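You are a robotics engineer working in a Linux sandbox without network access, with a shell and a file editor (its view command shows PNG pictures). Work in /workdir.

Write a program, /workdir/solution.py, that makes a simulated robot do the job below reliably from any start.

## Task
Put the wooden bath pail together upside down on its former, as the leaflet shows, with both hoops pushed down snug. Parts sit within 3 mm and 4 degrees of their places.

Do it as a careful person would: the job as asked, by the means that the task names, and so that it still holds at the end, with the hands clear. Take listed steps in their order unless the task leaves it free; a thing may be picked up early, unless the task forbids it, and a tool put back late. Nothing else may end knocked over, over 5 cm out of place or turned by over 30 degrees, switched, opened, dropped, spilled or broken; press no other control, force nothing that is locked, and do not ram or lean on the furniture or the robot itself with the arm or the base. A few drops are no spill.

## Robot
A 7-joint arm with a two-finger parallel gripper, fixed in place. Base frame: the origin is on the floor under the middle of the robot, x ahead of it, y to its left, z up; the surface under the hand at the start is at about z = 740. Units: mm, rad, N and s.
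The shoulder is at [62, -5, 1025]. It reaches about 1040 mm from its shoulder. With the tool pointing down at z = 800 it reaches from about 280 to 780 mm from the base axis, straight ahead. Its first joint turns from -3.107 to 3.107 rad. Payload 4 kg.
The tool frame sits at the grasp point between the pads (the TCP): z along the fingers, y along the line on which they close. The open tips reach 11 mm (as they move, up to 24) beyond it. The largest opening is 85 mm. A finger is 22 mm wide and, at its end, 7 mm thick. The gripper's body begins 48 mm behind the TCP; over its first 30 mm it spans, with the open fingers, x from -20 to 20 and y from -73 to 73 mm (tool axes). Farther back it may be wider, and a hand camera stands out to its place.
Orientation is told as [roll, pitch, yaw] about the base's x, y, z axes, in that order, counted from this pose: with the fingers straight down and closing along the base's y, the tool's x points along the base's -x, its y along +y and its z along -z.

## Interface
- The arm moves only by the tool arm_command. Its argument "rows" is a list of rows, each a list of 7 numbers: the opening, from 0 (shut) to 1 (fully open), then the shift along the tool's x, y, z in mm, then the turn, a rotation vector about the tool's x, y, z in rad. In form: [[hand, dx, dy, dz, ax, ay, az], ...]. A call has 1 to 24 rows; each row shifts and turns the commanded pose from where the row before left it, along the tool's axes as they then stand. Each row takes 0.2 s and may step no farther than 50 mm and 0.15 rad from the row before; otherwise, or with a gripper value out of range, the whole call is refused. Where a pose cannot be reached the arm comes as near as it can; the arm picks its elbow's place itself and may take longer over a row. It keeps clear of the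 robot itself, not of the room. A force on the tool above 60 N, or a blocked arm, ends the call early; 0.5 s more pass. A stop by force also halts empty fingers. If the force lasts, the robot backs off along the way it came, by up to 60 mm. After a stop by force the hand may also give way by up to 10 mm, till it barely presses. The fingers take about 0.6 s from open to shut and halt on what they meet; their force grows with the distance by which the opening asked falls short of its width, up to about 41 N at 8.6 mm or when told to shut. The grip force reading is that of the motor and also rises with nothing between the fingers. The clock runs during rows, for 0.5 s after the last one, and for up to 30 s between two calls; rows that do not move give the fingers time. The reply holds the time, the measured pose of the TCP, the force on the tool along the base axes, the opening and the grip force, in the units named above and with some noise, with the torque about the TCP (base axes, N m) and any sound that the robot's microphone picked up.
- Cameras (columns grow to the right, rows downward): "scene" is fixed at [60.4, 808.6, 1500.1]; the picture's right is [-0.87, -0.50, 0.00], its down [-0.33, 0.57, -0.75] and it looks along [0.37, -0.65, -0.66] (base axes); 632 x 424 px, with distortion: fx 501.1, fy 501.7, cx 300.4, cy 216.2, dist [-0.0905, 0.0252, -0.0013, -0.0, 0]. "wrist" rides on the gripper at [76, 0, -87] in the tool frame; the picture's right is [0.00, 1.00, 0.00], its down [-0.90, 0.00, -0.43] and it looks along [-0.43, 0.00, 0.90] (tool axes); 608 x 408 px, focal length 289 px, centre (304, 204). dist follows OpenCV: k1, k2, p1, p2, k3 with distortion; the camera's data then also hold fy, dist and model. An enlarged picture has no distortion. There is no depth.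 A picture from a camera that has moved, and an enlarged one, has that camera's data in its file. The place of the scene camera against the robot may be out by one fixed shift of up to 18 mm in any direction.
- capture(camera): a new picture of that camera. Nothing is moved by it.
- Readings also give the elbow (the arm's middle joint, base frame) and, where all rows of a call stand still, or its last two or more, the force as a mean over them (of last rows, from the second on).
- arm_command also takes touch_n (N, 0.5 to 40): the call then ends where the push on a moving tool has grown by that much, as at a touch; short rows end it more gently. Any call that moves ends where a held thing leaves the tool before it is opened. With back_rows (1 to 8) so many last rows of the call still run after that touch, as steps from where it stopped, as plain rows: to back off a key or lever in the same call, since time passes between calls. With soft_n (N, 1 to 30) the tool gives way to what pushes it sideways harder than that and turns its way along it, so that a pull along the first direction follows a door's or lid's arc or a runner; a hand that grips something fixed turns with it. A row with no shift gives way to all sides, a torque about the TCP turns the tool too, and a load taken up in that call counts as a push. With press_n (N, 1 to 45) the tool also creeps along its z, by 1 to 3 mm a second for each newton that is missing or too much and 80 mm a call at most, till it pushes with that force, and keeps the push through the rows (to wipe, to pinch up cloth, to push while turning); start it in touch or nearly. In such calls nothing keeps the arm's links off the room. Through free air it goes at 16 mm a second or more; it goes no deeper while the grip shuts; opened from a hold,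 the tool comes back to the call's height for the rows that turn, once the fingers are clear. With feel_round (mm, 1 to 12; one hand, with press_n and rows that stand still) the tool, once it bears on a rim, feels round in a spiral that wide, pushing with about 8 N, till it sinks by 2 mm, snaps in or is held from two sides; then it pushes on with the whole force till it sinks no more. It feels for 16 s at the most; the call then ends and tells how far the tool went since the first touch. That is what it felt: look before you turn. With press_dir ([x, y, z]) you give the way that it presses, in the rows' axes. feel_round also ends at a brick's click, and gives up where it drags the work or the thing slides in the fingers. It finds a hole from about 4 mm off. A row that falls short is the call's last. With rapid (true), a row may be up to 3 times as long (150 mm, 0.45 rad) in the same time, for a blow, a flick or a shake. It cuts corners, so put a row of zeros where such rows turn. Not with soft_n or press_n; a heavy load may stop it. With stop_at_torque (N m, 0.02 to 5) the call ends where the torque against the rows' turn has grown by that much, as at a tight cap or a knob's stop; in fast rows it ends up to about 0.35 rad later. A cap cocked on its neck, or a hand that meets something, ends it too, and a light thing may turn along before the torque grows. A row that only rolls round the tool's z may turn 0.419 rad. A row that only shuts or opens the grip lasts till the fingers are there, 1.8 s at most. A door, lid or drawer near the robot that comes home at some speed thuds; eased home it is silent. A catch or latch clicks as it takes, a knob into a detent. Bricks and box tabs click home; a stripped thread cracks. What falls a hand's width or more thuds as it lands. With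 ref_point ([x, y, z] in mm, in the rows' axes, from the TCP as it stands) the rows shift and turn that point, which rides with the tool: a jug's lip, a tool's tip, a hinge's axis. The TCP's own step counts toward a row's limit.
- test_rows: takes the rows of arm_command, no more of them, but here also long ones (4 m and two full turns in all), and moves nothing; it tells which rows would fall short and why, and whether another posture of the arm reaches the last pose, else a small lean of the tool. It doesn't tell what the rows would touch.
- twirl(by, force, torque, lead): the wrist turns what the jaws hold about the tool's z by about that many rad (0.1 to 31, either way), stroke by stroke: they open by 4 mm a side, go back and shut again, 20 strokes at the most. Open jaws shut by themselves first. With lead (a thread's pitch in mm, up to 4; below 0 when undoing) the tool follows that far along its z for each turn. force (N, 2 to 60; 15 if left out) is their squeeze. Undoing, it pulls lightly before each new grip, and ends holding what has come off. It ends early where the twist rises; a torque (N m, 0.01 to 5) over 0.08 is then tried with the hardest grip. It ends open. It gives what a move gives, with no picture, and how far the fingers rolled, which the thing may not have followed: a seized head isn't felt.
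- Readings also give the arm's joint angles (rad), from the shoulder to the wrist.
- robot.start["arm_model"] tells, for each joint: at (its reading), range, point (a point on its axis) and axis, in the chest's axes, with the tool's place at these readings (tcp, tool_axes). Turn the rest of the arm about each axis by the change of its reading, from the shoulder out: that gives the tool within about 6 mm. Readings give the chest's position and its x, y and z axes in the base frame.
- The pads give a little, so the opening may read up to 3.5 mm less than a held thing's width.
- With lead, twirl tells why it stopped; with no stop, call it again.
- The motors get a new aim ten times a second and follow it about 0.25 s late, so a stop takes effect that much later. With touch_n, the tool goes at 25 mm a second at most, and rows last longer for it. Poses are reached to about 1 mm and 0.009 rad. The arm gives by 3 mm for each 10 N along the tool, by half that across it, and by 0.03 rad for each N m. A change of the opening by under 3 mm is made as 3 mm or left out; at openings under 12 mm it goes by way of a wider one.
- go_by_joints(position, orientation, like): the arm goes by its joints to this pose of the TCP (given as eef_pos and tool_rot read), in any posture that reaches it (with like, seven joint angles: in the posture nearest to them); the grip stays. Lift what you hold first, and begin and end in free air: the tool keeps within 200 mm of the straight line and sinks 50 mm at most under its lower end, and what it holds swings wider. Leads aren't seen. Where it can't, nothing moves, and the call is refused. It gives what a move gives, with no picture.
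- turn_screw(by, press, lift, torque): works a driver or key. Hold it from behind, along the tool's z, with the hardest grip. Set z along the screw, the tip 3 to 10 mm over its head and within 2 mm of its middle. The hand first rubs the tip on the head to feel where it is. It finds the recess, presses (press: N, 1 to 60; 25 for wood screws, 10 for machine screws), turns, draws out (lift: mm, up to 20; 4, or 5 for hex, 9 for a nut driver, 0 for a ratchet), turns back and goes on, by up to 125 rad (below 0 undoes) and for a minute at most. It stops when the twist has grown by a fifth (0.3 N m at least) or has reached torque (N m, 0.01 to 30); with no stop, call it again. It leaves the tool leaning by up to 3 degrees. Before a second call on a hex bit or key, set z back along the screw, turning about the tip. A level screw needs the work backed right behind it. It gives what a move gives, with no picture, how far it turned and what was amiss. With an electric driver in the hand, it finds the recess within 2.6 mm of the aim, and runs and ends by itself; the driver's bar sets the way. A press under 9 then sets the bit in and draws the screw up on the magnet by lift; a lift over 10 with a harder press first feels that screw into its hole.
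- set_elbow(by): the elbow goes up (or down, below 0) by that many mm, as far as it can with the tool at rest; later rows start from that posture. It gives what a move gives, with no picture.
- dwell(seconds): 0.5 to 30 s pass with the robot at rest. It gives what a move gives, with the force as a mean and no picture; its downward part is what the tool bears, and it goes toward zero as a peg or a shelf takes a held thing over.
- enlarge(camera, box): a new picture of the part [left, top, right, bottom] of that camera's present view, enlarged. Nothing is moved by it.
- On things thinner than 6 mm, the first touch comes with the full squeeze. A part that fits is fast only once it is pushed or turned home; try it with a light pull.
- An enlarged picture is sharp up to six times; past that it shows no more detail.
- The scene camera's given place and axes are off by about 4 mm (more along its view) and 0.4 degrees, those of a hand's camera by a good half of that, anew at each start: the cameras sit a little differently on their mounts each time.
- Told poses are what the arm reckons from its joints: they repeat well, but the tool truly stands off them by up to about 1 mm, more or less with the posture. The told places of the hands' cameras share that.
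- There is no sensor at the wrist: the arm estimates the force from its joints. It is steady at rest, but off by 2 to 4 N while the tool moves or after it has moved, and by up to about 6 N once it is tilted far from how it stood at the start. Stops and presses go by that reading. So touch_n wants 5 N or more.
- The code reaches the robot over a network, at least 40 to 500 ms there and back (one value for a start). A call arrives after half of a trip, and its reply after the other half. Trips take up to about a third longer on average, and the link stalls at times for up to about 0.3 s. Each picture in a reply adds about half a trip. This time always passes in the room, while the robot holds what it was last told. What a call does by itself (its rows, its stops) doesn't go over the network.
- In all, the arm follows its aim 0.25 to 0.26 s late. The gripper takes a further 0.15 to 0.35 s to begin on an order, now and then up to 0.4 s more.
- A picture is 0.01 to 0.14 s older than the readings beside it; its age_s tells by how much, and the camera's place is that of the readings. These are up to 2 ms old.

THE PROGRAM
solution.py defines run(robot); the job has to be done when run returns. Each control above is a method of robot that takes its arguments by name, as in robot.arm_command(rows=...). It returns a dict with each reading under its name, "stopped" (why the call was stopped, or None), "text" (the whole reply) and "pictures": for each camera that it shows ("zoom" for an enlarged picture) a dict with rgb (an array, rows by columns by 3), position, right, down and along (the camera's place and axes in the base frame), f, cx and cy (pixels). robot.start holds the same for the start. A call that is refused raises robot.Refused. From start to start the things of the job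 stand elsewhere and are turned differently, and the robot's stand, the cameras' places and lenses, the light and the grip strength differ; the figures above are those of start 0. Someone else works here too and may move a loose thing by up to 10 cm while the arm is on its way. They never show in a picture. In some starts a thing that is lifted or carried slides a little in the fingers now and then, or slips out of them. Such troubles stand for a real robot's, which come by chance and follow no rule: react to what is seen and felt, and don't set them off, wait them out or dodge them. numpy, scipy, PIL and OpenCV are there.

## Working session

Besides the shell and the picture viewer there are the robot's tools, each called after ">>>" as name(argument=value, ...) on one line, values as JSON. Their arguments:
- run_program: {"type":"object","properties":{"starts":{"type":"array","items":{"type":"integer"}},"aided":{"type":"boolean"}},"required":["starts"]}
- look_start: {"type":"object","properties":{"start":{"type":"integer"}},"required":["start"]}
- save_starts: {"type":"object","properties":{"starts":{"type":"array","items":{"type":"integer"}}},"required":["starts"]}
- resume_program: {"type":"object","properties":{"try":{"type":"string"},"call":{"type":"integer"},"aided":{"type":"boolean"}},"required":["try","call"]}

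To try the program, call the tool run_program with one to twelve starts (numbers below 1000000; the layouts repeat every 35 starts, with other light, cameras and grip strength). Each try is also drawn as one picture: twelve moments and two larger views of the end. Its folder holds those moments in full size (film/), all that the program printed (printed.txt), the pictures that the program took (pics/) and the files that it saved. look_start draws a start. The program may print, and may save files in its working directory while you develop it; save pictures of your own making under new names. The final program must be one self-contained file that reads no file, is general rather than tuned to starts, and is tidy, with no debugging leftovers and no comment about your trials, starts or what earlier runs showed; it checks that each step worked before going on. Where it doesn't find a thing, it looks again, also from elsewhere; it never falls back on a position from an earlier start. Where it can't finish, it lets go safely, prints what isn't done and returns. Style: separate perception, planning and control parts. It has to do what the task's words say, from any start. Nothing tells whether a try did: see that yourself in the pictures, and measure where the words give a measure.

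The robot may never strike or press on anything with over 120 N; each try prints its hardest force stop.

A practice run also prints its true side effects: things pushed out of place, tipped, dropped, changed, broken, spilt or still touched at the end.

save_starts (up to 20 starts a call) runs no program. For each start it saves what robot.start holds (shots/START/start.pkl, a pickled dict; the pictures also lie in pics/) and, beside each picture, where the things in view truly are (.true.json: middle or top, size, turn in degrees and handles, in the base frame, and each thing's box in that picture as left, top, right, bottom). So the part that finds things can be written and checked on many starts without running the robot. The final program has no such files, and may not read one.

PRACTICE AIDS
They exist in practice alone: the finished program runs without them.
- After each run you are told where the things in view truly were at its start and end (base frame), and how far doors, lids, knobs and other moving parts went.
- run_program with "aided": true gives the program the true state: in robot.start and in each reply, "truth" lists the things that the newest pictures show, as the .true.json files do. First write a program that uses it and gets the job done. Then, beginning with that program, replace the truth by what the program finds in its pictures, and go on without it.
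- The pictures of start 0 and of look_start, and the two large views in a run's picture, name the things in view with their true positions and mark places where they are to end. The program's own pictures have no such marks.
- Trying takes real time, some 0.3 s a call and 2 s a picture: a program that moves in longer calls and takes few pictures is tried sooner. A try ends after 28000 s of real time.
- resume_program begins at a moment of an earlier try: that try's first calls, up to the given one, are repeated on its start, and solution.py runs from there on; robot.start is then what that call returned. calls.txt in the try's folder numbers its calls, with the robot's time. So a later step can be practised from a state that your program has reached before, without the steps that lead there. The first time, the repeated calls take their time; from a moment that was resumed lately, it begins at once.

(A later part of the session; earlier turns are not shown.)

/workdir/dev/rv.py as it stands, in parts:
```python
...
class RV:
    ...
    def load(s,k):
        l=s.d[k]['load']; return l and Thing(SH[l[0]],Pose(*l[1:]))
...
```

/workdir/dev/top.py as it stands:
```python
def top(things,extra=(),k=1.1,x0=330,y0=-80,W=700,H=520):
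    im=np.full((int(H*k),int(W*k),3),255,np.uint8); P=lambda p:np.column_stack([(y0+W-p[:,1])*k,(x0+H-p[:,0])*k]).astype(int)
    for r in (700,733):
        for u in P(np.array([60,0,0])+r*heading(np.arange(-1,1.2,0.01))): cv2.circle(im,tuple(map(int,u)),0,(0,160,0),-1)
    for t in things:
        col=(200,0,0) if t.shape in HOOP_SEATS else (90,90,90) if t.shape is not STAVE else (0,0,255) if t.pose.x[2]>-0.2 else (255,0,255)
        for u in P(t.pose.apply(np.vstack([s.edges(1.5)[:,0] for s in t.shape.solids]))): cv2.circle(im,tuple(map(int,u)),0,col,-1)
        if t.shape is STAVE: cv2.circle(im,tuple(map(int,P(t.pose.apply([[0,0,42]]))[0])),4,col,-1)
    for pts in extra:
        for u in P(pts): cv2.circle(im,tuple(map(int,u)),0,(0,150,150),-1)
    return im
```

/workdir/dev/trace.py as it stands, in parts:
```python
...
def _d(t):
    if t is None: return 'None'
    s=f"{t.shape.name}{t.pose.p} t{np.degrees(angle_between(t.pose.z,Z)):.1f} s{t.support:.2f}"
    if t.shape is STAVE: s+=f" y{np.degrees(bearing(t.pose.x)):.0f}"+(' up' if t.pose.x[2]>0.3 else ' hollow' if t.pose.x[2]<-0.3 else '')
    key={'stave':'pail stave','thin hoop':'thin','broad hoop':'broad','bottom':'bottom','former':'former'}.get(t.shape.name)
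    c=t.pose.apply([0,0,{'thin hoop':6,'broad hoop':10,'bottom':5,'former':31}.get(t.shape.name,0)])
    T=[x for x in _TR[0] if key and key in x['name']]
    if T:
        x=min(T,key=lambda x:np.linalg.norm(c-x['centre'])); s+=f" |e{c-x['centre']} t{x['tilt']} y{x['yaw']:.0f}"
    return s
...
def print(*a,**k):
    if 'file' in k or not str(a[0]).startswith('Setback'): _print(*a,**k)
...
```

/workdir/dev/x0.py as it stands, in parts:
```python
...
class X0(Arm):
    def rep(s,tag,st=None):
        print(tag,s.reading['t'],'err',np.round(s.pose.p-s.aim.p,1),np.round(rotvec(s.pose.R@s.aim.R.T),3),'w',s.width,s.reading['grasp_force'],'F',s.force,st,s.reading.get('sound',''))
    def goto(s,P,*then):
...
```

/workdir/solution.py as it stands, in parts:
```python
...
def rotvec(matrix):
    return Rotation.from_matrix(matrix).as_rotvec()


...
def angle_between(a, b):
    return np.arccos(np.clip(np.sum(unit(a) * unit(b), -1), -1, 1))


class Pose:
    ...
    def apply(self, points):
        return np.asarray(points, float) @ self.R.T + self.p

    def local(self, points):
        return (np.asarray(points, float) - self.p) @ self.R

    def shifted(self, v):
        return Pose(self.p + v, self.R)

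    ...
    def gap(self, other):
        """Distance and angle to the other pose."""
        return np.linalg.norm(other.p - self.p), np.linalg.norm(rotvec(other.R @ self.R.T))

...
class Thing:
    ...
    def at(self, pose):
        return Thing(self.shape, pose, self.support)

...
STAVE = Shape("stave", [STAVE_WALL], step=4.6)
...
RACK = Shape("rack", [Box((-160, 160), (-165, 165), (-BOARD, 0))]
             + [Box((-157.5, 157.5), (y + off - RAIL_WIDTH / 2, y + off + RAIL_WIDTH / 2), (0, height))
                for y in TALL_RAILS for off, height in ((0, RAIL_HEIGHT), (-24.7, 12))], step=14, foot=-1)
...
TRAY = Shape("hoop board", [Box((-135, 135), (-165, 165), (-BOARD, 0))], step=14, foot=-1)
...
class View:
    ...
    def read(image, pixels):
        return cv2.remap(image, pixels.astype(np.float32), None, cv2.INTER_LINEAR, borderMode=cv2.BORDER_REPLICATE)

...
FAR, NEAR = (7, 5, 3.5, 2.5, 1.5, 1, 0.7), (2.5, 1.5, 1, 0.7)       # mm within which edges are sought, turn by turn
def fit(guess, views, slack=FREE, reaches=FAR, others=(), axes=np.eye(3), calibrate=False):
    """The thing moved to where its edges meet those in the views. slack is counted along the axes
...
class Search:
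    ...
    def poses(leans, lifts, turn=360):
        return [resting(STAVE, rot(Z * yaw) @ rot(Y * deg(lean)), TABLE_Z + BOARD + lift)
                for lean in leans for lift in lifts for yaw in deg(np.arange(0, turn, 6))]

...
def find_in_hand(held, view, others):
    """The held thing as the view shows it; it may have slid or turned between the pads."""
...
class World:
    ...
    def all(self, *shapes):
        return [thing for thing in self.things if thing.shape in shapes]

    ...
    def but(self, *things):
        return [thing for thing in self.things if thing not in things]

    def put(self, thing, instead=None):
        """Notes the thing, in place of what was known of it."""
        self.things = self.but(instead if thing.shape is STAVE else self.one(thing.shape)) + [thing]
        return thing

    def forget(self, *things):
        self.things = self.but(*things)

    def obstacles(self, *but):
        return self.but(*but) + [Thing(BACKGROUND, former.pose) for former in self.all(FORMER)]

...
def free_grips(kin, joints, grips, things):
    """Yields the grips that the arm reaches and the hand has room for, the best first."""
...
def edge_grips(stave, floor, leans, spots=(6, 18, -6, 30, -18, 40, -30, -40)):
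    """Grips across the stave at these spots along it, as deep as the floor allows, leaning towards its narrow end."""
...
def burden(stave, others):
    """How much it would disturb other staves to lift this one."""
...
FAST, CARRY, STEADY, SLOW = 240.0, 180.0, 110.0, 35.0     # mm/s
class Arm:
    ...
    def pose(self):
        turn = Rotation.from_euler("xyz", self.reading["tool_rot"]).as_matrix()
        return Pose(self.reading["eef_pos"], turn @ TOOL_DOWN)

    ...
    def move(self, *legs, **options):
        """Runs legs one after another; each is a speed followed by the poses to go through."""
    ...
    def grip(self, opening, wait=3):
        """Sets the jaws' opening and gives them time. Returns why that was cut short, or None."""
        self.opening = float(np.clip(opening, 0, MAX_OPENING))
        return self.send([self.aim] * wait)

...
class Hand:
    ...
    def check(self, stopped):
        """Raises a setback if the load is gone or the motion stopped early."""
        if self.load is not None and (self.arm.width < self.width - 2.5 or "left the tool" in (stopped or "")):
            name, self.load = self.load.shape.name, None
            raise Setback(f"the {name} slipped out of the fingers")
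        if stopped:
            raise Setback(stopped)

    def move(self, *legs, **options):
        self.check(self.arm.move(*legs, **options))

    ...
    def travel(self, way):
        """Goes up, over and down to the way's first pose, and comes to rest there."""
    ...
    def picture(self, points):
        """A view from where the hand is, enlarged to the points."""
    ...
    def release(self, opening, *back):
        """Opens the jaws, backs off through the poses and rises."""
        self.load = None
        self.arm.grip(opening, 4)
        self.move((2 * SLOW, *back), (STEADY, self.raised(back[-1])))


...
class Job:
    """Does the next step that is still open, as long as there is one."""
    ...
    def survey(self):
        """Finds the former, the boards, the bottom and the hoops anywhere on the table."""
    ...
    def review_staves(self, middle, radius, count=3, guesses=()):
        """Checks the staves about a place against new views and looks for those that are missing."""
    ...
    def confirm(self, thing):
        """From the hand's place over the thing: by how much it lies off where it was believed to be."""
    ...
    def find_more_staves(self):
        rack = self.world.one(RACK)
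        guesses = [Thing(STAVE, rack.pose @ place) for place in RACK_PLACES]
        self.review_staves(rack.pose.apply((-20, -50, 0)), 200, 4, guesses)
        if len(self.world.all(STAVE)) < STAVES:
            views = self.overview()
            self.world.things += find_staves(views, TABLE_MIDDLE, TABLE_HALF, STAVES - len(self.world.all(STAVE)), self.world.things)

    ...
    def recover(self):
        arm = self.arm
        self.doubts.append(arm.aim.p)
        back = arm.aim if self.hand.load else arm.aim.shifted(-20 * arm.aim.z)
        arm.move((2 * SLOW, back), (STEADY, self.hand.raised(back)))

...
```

View /workdir/v/b.png

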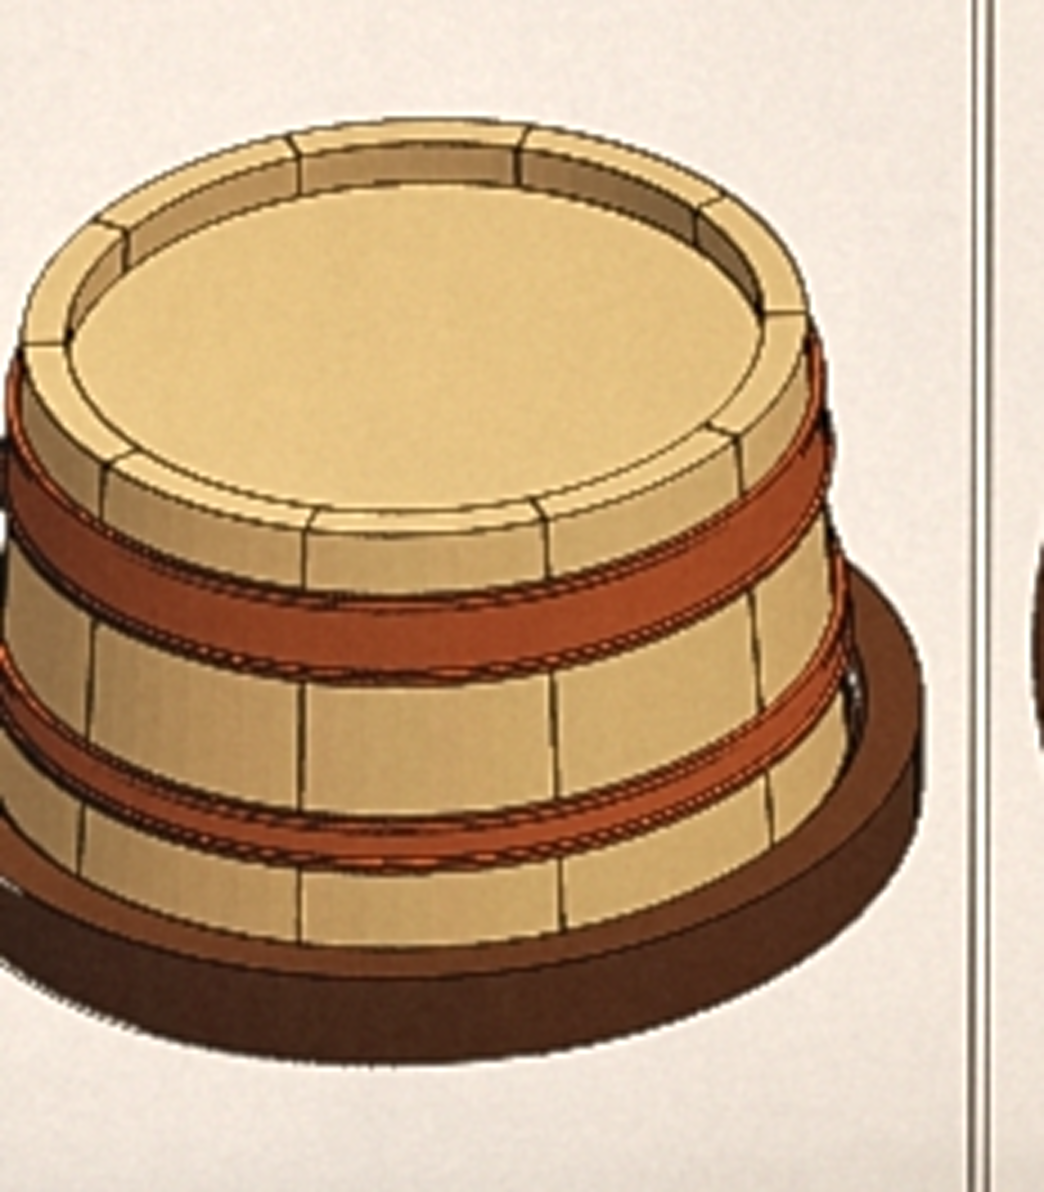

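```bash
cd /workdir && python3 - <<'E'
import json,glob
for s in range(35):
    T=[]
    for f in glob.glob(f'shots/{s}/pics/*true.json')+glob.glob(f'shots/{s}/*true.json'):
        d=json.load(open(f)); T+=d if isinstance(d,list) else d.get('things',[])
    g=lambda k:next((x for x in T if k in x['name']),None)
    print(s,*[f"{k[:6]} {g(k)['centre'][:2]} {g(k)['yaw']:.0f}" if g(k) else None for k in ('former','hoop board','rack','leaflet')])
E
python3 dev/rv.py 017_start12 "[27,28,31,34,37,52]" 3 520
```

```text
0 former [470.0, 60.0] -96 None rack [521.0, 380.0] -83 None
1 former [509.0, 164.0] -91 None rack [505.0, 460.0] -90 None
2 former [469.0, 17.0] -96 None rack [556.0, 327.0] -86 None
3 former [552.0, 113.0] 82 hoop b [558.0, -189.0] -89 None None
4 former [614.0, 114.0] -97 hoop b [615.0, -185.0] -90 None None
5 former [566.0, -4.0] -91 hoop b [570.0, -265.0] -91 None None
6 former [623.0, 7.0] -89 None None None
7 former [542.0, 71.0] -89 None rack [562.0, 369.0] -88 None
8 former [535.0, 98.0] -2 None rack [561.0, 421.0] -87 None
9 former [460.0, -41.0] 101 hoop b [520.0, -341.0] -88 None None
10 former [606.0, -49.0] -93 None rack [602.0, 283.0] -92 None
11 former [626.0, 11.0] -84 None None None
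12 former [598.0, 112.0] -93 hoop b [603.0, -169.0] -87 None None
13 former [582.0, -40.0] -91 hoop b [551.0, -357.0] -91 None None
14 former [517.0, 111.0] -97 hoop b [530.0, -196.0] -97 None None
15 former [668.0, 59.0] -84 None None None
16 former [670.0, 15.0] -84 hoop b [649.0, -272.0] -95 None None
17 former [570.0, -3.0] -88 None rack [555.0, 310.0] -90 None
18 former [524.0, 19.0] 172 None rack [605.0, 310.0] -90 None
19 former [669.0, 52.0] -92 None rack [653.0, 370.0] -86 None
20 former [613.0, 62.0] -81 None None None
21 former [624.0, -40.0] -94 None rack [617.0, 267.0] -87 None
22 former [519.0, 65.0] 11 None rack [557.0, 375.0] -88 None
23 former [555.0, 61.0] -92 None rack [557.0, 377.0] -85 None
24 former [531.0, 101.0] -83 hoop b [531.0, -188.0] -90 rack [555.0, 411.0] -88 None
25 former [573.0, 57.0] -90 None rack [572.0, 367.0] -88 None
26 former [618.0, 117.0] -91 None None None
27 former [671.0, -39.0] -87 hoop b [655.0, -331.0] -88 None None
28 former [581.0, 2.0] -94 None None None
29 former [570.0, 165.0] -90 None rack [542.0, 474.0] -89 None
30 former [670.0, -53.0] -92 None None None
31 former [618.0, -46.0] -87 None rack [655.0, 260.0] -90 None
32 former [550.0, -46.0] -91 None rack [553.0, 258.0] -90 None
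33 former [480.0, 3.0] -95 None rack [523.0, 323.0] -88 None
34 former [487.0, 107.0] -96 hoop b [489.0, -179.0] -89 None None
```

View /workdir/v/a.png

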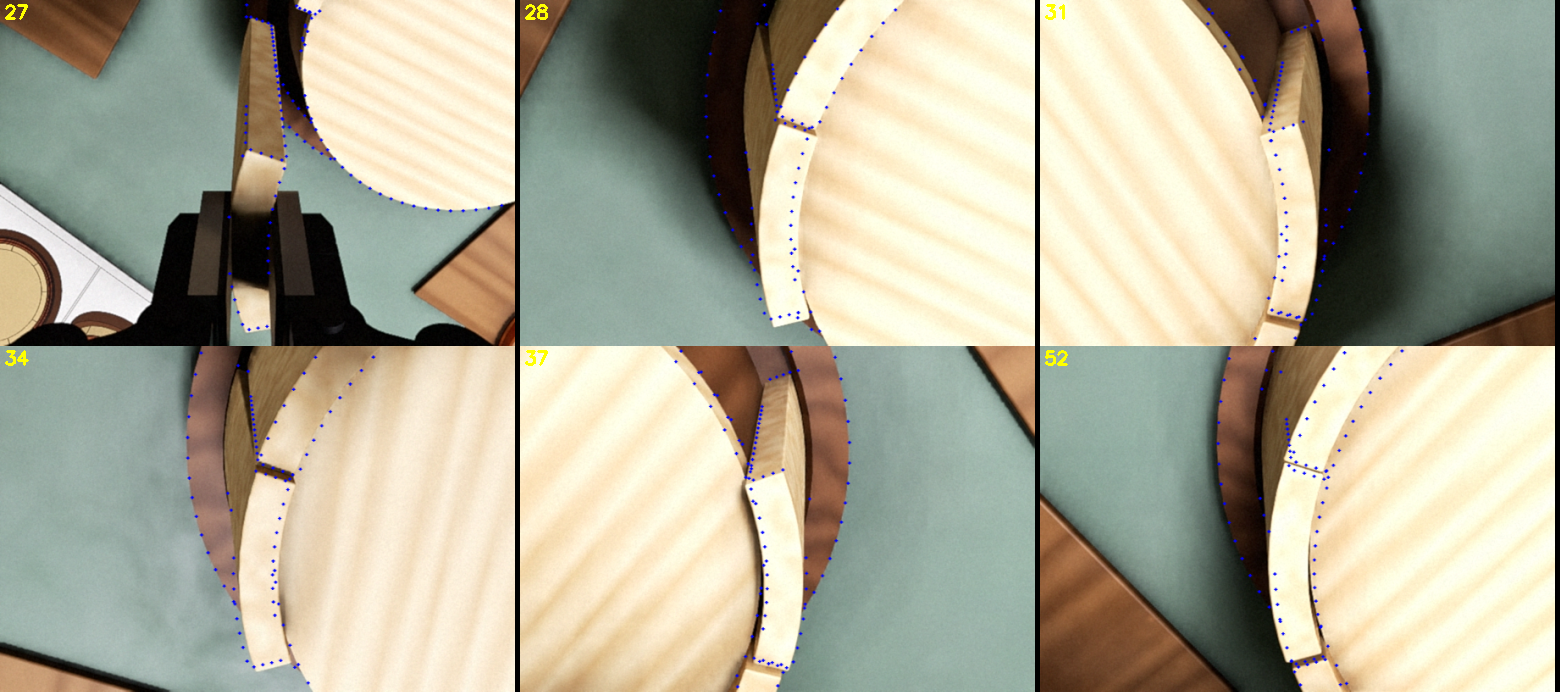

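```bash
cd /workdir && awk '$1>=290' runs/017_start0/trace.txt | cut -c1-150 | head -90; echo; head -30 runs/017_start1/trace.txt | cut -c1-150; sed -n 25,40p runs/017_start1/calls.txt | cut -c1-200
```

```text
290   put stave[551.3  86.6 808. ] t1.2 s0.23 y18 |e[-2.7  8.6 -4. ] t2 y20
290 == review_staves call 139 pic 38 cpu9
300   put stave[547.1  37.3 807.9] t2.5 s0.72 y-17 |e[ 1.1  1.3 -0.1] t1 y-17
300   found stave[554.2  78.5 811.7] t1.6 s0.75 y20 |e[ 0.2  0.5 -0.3] t2 y20
300 == move_stave call 145 pic 41 cpu11
300 == review_staves call 145 pic 41 cpu14
318   put stave[437.4 433.8 795.7] t0.1 s0.81 y-173 |e[-0.6 -0.2 -0.3] t0 y-173
318   put stave[489.3 470.5 751.9] t95.2 s0.70 y114 hollow |e[-0.7  0.5 -0.1] t95 y112
318 == move_stave call 151 pic 44 cpu14
318    set_elbow [0.1, 0.87, -0.98, 1.24, 0.38, 1.14, 2.23] -> [0.492, 0.672, -0.105, 1.262, -0.342, 1.129, 2.721]
328   confirm stave[489.2 470.4 751.9] t94.8 s0.70 y114 hollow |e[-0.8  0.4 -0.1] t95 y112 d [-0.1 -0.1  0. ]
328   take open61 w50.1 cost6.1 z [-23.  55. -81.] at [-22.3  -0.   52.7]
334   STOP 158 arm_command stopped in row 6: the held thing left the tool; the commanded pose is  [509.1, 420.2, 825.6] [-0.3, 0.3, -1.0] 46.7
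336   SETBACK the stave slipped out of the fingers
336 == recover call 158 pic 45 cpu18
338 == review_staves call 159 pic 45 cpu18
349   put stave[429.5 496.  795.7] t0.3 s0.79 y-173 |e[-0.5 -0.  -0.3] t0 y-173
349   put stave[437.1 433.6 796. ] t0.5 s0.78 y-173 |e[-0.9 -0.4  0. ] t0 y-173
349   found stave[485.7 479.7 751.8] t95.1 s0.70 y127 hollow |e[-1.3  0.7 -0.2] t95 y110
349 == move_stave call 165 pic 48 cpu19
358   confirm stave[384.9 364.5 796.1] t0.4 s0.71 y-173 |e[-1.1  0.5  0.1] t0 y-173 d [-0.4  0.4 -0. ]
358   take open30 w9.3 cost0.2 z [  -9.   -1. -100.] at [-4.3  0.  64.4]
366   holding 9.3 9.3
366 == set_stave_down call 171 pic 49 cpu22
368   inhand stave[379.2 362.1 854.8] t2.1 s0.88 y-172 |e[-0.8  0.1 -1.2] t2 y-172 d [-0.6 -0.   1.1] [-0.2 -0.1 -1. ]
376   put stave[384.5 364.  796.8] t2.1 s0.88 y-173 |e[  4.5   2.  -59.2] t2 y-172
380 == review_staves call 179 pic 50 cpu22
391   put stave[385.6 364.3 795.9] t0.2 s0.76 y-173 |e[-0.4  0.3 -0.1] t0 y-173
391 == move_stave call 185 pic 53 cpu23
391    set_elbow [1.67, 0.24, 0.97, 2.15, -0.42, 0.49, -0.96] -> [1.436, 0.199, 0.665, 2.145, -0.201, 0.461, -1.187]
400   confirm stave[385.7 364.1 795.9] t0.3 s0.76 y-173 |e[-0.3  0.1 -0.1] t0 y-173 d [ 0.  -0.2 -0. ]
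400   take open30 w9.3 cost0.2 z [  -9.   -1. -100.] at [-4.3  0.  64.4]
409   holding 9.3 9.3
409 == set_stave_down call 192 pic 54 cpu25
409    set_elbow [1.23, 0.59, 0.78, 1.34, -0.45, 1.46, -1.91] -> [1.026, 0.532, 0.396, 1.325, -0.255, 1.403, -2.072]
413   inhand stave[378.3 362.4 856.1] t1.9 s0.71 y-173 |e[-0.7  0.4 -0.9] t2 y-173 d [0.  0.1 0. ] [0.1 0.  0. ]
420   put stave[383.  362.8 796.6] t1.8 s0.71 y-173 |e[  4.    0.8 -60.4] t2 y-173
424 == review_staves call 201 pic 55 cpu26
435   put stave[386.3 364.  795.8] t1.8 s0.83 y-173 |e[-0.7  0.  -0.2] t2 y-173
435 == move_stave call 207 pic 58 cpu26
443   confirm stave[386.  363.8 795.8] t1.8 s0.83 y-173 |e[-1.  -0.2 -0.2] t2 y-173 d [-0.3 -0.2 -0. ]
443   take open30 w9.3 cost0.2 z [-12.  -1. -99.] at [-4.3  0.  64.4]
451   holding 9.3 9.3
451 == set_stave_down call 213 pic 59 cpu29
454   inhand stave[437.  369.8 855.9] t2.5 s0.83 y-173 |e[-1.  -0.2 -1.1] t3 y-173 d [ 0.5  0.1 -0.2] [-0.8  0.1  0.1]
460   STOP 219 arm_command stopped in row 3: the force on the tool changed by as much as was aske [449.3, 370.5, 878.6] [-0.2, -0.8, 1.2] 9.6
461   STOP 220 arm_command stopped in row 3: the force on the tool changed by as much as was aske [449.8, 370.7, 878.5] [-1.0, 0.0, 0.2] 9.6
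463   SETBACK the stave met something on its way down
463 == recover call 220 pic 60 cpu29
465 == set_stave_down call 221 pic 60 cpu29
468   inhand stave[439.4 357.5 857.2] t14.8 s0.70 y-171 |e[  6.4 -10.5   5.2] t4 y-172 d [-12.3  -0.   -0.7] [ -0.3 -14.4  -0.1]
474   STOP 227 arm_command stopped in row 3: the force on the tool changed by as much as was aske [449.7, 368.4, 880.2] [-1.9, -1.2, 1.1] 9.6
475   STOP 228 arm_command stopped in row 3: the force on the tool changed by as much as was aske [449.8, 368.7, 880.5] [-2.3, -1.7, 0.6] 9.6
477   SETBACK the stave met something on its way down
477 == recover call 228 pic 61 cpu29
479 == set_stave_down call 229 pic 61 cpu29
481   inhand stave[440.1 358.8 857.9] t13.7 s0.73 y-172 |e[  7.1 -22.2   3.9] t13 y-173 d [-11.2  -0.   -4.6] [ -0.3 -13.8   0. ]
488   STOP 235 arm_command stopped in row 3: the force on the tool changed by as much as was aske [450.0, 364.5, 875.5] [-1.6, -1.1, 1.0] 9.6
489   STOP 236 arm_command stopped in row 3: the force on the tool changed by as much as was aske [450.1, 364.9, 875.4] [-1.4, -0.9, 2.2] 9.6
491   SETBACK the stave met something on its way down
491 == recover call 236 pic 62 cpu30
493 == set_stave_down call 237 pic 62 cpu30
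495   inhand stave[438.1 370.  856.3] t2.4 s0.63 y-174 |e[  7.1 -23.   -1.7] t26 y-174 d [ 0.4 -0.  -0.1] [-0.4 -0.1 -0. ]
501   STOP 243 arm_command stopped in row 3: the force on the tool changed by as much as was aske [451.8, 363.4, 875.3] [-1.2, -0.9, 1.3] 9.6
503   STOP 244 arm_command stopped in row 3: the force on the tool changed by as much as was aske [451.7, 363.3, 875.3] [-1.2, -1.1, 0.4] 9.6
504   SETBACK the stave met something on its way down
504 == recover call 244 pic 63 cpu30
507 == set_stave_down call 245 pic 63 cpu30
509   inhand stave[438.2 370.7 857.2] t2.5 s0.59 y-174 |e[  7.2 -22.3  -0.8] t26 y-173 d [ 0.6 -0.1 -1.1] [-0.8 -0.4  0.1]
515   STOP 251 arm_command stopped in row 3: the force on the tool changed by as much as was aske [451.2, 363.7, 875.4] [-1.2, -2.9, 0.8] 9.6
517   STOP 252 arm_command stopped in row 3: the force on the tool changed by as much as was aske [451.3, 363.4, 875.2] [-0.6, -2.4, -0.4] 9.6
518   SETBACK the stave met something on its way down
518 == recover call 252 pic 64 cpu30
520 == set_stave_down call 253 pic 64 cpu30
523   inhand stave[437.8 370.8 857.4] t2.0 s0.63 y-173 |e[  7.8 -23.2  -0.6] t27 y-173 d [ 0.2 -0.  -0.8] [-0.3  0.2  0.2]
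529   STOP 259 arm_command stopped in row 3: the force on the tool changed by as much as was aske [451.5, 364.3, 874.3] [-0.4, -0.3, 1.8] 9.6
530   STOP 260 arm_command stopped in row 3: the force on the tool changed by as much as was aske [451.7, 364.8, 874.1] [-1.0, -2.0, 1.9] 9.6
532   SETBACK the stave met something on its way down
532 == recover call 260 pic 65 cpu30

0 == survey call 0 pic 0 cpu0
11    set_elbow [0.53, 0.39, 0.86, 1.31, -0.12, 1.32, 0.29] -> [0.414, 0.36, 0.66, 1.302, -0.019, 1.316, 0.215]
16    set_elbow [0.33, 0.26, 0.88, 1.44, -0.18, 1.26, -0.52] -> [0.058, 0.218, 0.501, 1.428, -0.051, 1.246, -0.634]
37   put former[508.8 162.7 758. ] t0.0 s0.55 |e[-0.2 -1.3  0. ] t0 y-91
37   put rack[507.4 459.6 746. ] t0.0 s0.37
37   put hoop board[ 541.2 -131.   746. ] t0.0 s0.48
37   put bottom[463.7 -73.7 785.6] t1.0 s0.63 |e[ 1.7  1.2 -0.4] t0 y-98
37   put thin hoop[572.1 418.9 746.3] t0.7 s0.67 |e[ 1.1 -1.1  0.3] t0 y-90
37   put broad hoop[ 656.7 -217.1  743.8] t2.8 s0.51 |e[ 0.1 -2.3 -2.2] t4 y27
37 == take_round call 18 pic 8 cpu3
54   put bottom[461.8 -75.1 787.1] t0.4 s0.75 |e[-0.2 -0.1  1.1] t0 y-98
54   put pedestal[461.8 -75.1 787.1] t0.0 s0.00
61   confirm bottom[463.4 -76.3 787.1] t0.3 s0.75 |e[ 1.4 -1.3  1.1] t0 y-98 d [ 1.6 -1.2  0.1]
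61   take open52 w10.0 cost0.2 z [ 49. -86. -16.] at [-38.5  66.7   5.2]
77   holding 10.1 10.1
77 == lay_bottom call 34 pic 12 cpu3
80   inhand bottom[492.1 178.1 893.5] t0.6 s0.76 |e[-1.   2.   1.5] t0 y-78 d [ 0.3  0.  -0.7] [-0.3 -0.   0.7]
84   STOP 39 arm_command stopped in row 2: the force on the tool changed by as much as was aske [436.0, 226.4, 855.2] [1.6, -1.3, 0.6] 10.1
86   STOP 40 arm_command stopped in row 2: the force on the tool changed by as much as was aske [435.8, 226.5, 855.3] [2.2, -0.5, -0.1] 10.1
87   put bottom[494.1 178.1 845.6] t4.4 s0.76 |e[  1.2   1.8 -46.4] t0 y-78
118   SETBACK the bottom is not found
118 == recover call 56 pic 20 cpu4
120 == review_staves call 57 pic 20 cpu4
120    set_elbow [0.23, 0.4, 0.78, 1.14, -0.13, 1.54, -1.1] -> [0.143, 0.382, 0.616, 1.14, -0.059, 1.532, -1.157]
134 == take_round call 64 pic 23 cpu5
141    set_elbow [-0.0, 0.22, 0.72, 1.49, -0.31, 1.24, -0.31] -> [-0.002, 0.216, 0.719, 1.487, -0.314, 1.241, -0.311]
150   SETBACK the bottom is not found
150 == recover call 73 pic 27 cpu5
152 == review_staves call 74 pic 27 cpu5
164   found stave[428.3 335.4 797.3] t0.3 s0.64 y178 |e[-0.7  1.4  1.3] t0 y180
25 54.7 s enlarge
26 60.9 s arm_command
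27 61.2 s enlarge
28 63.4 s arm_command
29 65.8 s arm_command
30 67.9 s arm_command
31 69.9 s arm_command
32 71.9 s arm_command
33 73.9 s arm_command
34 76.6 s arm_command
35 79.8 s arm_command
36 80.2 s enlarge
37 82.6 s arm_command
38 84.2 s arm_command
39 85.8 s arm_command
40 87.2 s arm_command
```

```bash
cd /workdir && python3 dev/rv.py 017_start1 "[11,12,13,14,15,16]" 3 520
```

```text
(no output)
```

View /workdir/v/a.png

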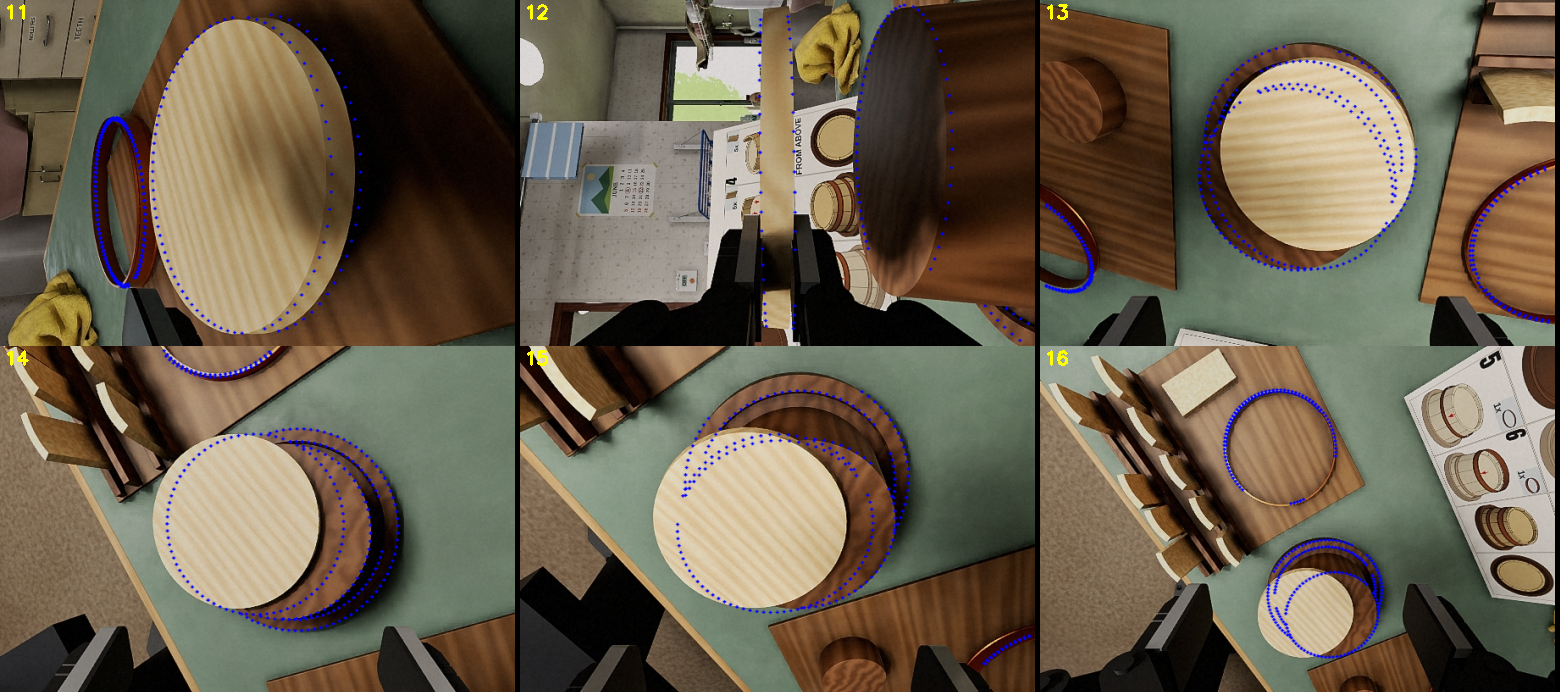

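```bash
cd /workdir && cat > dev/e7.py <<'E'

# ---- edge grip experiment
def _exp(j):
    rng=np.random.default_rng(int(j.arm.pose.p[0]*10)); w,h,arm=j.world,j.hand,j.arm
    j.survey(); j.find_more_staves()
    R=open('res.txt','w')
    def truth(p):
        return min((x for x in _TR[0] if 'pail stave' in x['name']),key=lambda x:np.linalg.norm(p-x['centre']))
    need_look=True; n=0
    for it in range(60):
        if n>=18: break
        L=[s for s in w.all(STAVE) if abs(s.pose.z[2])<0.3 and burden(s,w.but(s))==0]
        if not L: break
        s=L[rng.integers(len(L))]
        lean=rng.choice([0,8,16,24,24,36]); sq=rng.choice([2,3.5,9]); deep=rng.choice([0,1.5])
        G=edge_grips(s,w.all(RACK,TRAY),(lean,),(6,18,-6,30,-18))
        g=next(free_grips(j.kin,arm.joints,G,w.obstacles(s)),None)
        if g is None: continue
        if s not in j.fresh:
            j.review_staves(s.pose.p,65); 
            s=min(w.all(STAVE),key=lambda t:t.pose.gap(s.pose)[0])
            g=next(free_grips(j.kin,arm.joints,edge_grips(s,w.all(RACK,TRAY),(lean,),(6,18,-6,30,-18)),w.obstacles(s)),None)
            if g is None: continue
        n+=1; o=dict(lean=int(lean),sq=float(sq),deep=float(deep),up=bool(s.pose.x[2]>0),spot=round(float(s.pose.local(g.way.goal.apply(21*Z))[2])),w=round(g.width,1))
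        try:
            arm.opening=g.opening; h.travel(g.way); shift=j.confirm(s)
            _,before,goal=[shift@p for p in g.way.poses]
            h.move((STEADY,before),(STEADY,before)); goal2=goal.shifted(-deep*Z)
            h.move((SLOW,goal2)); f0=arm.force[2]; arm.grip(g.width-sq,5)
            o.update(f0=round(float(f0),1),f1=round(float(arm.force[2]),1),dz=round(float(arm.pose.p[2]-goal.p[2]),1),w0=round(arm.width-g.width,1),gf=arm.reading['grasp_force'])
            w.forget(s); h.load,h.width=s.at(g.held),arm.width+5*0
            def meas(tag):
                held=h.held; v=h.picture(held.pose.apply(STAVE.skin)); t=truth(held.pose.p); seen=find_in_hand(held,v,w.things)
                o[tag]=dict(w=round(arm.width-g.width,1),e=(arm.pose.R.T@(t['centre']-held.pose.p)).round(1).tolist(),dt=round(float(t['tilt']-np.degrees(angle_between(held.pose.z,Z)))),
                    v=(arm.pose.R.T@(seen.pose.p-held.pose.p)).round(1).tolist(),r=np.degrees(arm.pose.R.T@rotvec(seen.pose.R@held.pose.R.T)).round(1).tolist(),s=round(seen.support,2))
            up=goal.shifted(16*Z); h.move((SLOW,up)); meas('a')
            h.move(*[(STEADY,up.shifted(d*Z)) for d in (25,0)*10]); h.check(arm.grip(arm.opening,20)); meas('b')
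            h.move((SLOW,goal.shifted(0.5*Z))); placed=h.held; h.release(g.opening,before)
            t=w.put(placed); h.move((STEADY,g.way.poses[0]),(STEADY,g.way.poses[0]))
            v=h.picture(t.pose.apply(STAVE.skin)); t=w.put(fit(t.at(shift@s.pose),[v],(5,5,0.2,0.01,0.01,0.1),FAR,w.but(t)),t); j.fresh=[t] if t.support>0.55 else []
        except Setback as e:
            o['fail']=str(e); h.load=None; arm.grip(g.opening); j.recover(); j.doubts=[]
            j.review_staves(s.pose.p,90)
        print(o,file=R,flush=True)
Job.run=_exp
E
cat build.sh; ./build.sh dev/trace.py dev/e7.py && python3 -c "import ast;ast.parse(open('solution.py').read())"; python3 - <<'E'
import json,glob
for s in range(35):
    T=[]
    for f in glob.glob(f'/workdir/shots/{s}/pics/*true.json'):
        d=json.load(open(f)); T+=d if isinstance(d,list) else d.get('things',[])
    L={(tuple(x['centre']),x['tilt']) for x in T if 'pail stave' in x['name'] and x['tilt']>3}
    print(s,[(int(c[0]),int(c[1]),t) for c,t in L],end=' | ')
E
```

```text
#!/bin/bash
cd /workdir; cat src/*.py "$@" > solution.py
0 [(490, 470, 95)] | 1 [(516, 563, 95)] | 2 [(552, 416, 95)] | 3 [(561, 562, 95), (556, 484, 88)] | 4 [(606, 517, 95)] | 5 [(564, 434, 84), (544, 402, 95), (582, 187, 73)] | 6 [(658, 394, 95)] | 7 [(554, 470, 95)] | 8 [(547, 521, 95)] | 9 [(506, 310, 79), (500, 405, 95), (479, 203, 95)] | 10 [(610, 105, 86), (650, 165, 95)] | 11 [(617, 424, 95)] | 12 [] | 13 [(552, 377, 95)] | 14 [] | 15 [(617, 511, 95)] | 16 [(659, 469, 85)] | 17 [(562, 416, 95)] | 18 [(620, 477, 101)] | 19 [(639, 455, 95)] | 20 [(612, 440, 95), (590, 529, 62), (434, 139, 95)] | 21 [(441, 90, 86), (613, 372, 95)] | 22 [(565, 508, 95)] | 23 [(542, 492, 95)] | 24 [(567, 537, 95)] | 25 [(439, 514, 29), (567, 513, 95)] | 26 [(503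, 499, 16), (527, 532, 4), (651, 485, 95), (577, 559, 95)] | 27 [(668, 310, 74)] | 28 [(593, 449, 95)] | 29 [(527, 525, 89), (611, 410, 95), (513, 345, 95), (524, 613, 95)] | 30 [(653, 386, 95)] | 31 [(671, 373, 95)] | 32 [(562, 351, 95)] | 33 [(517, 394, 77), (587, 417, 95), (512, 348, 79)] | 34 [(509, 552, 95)] | 
```

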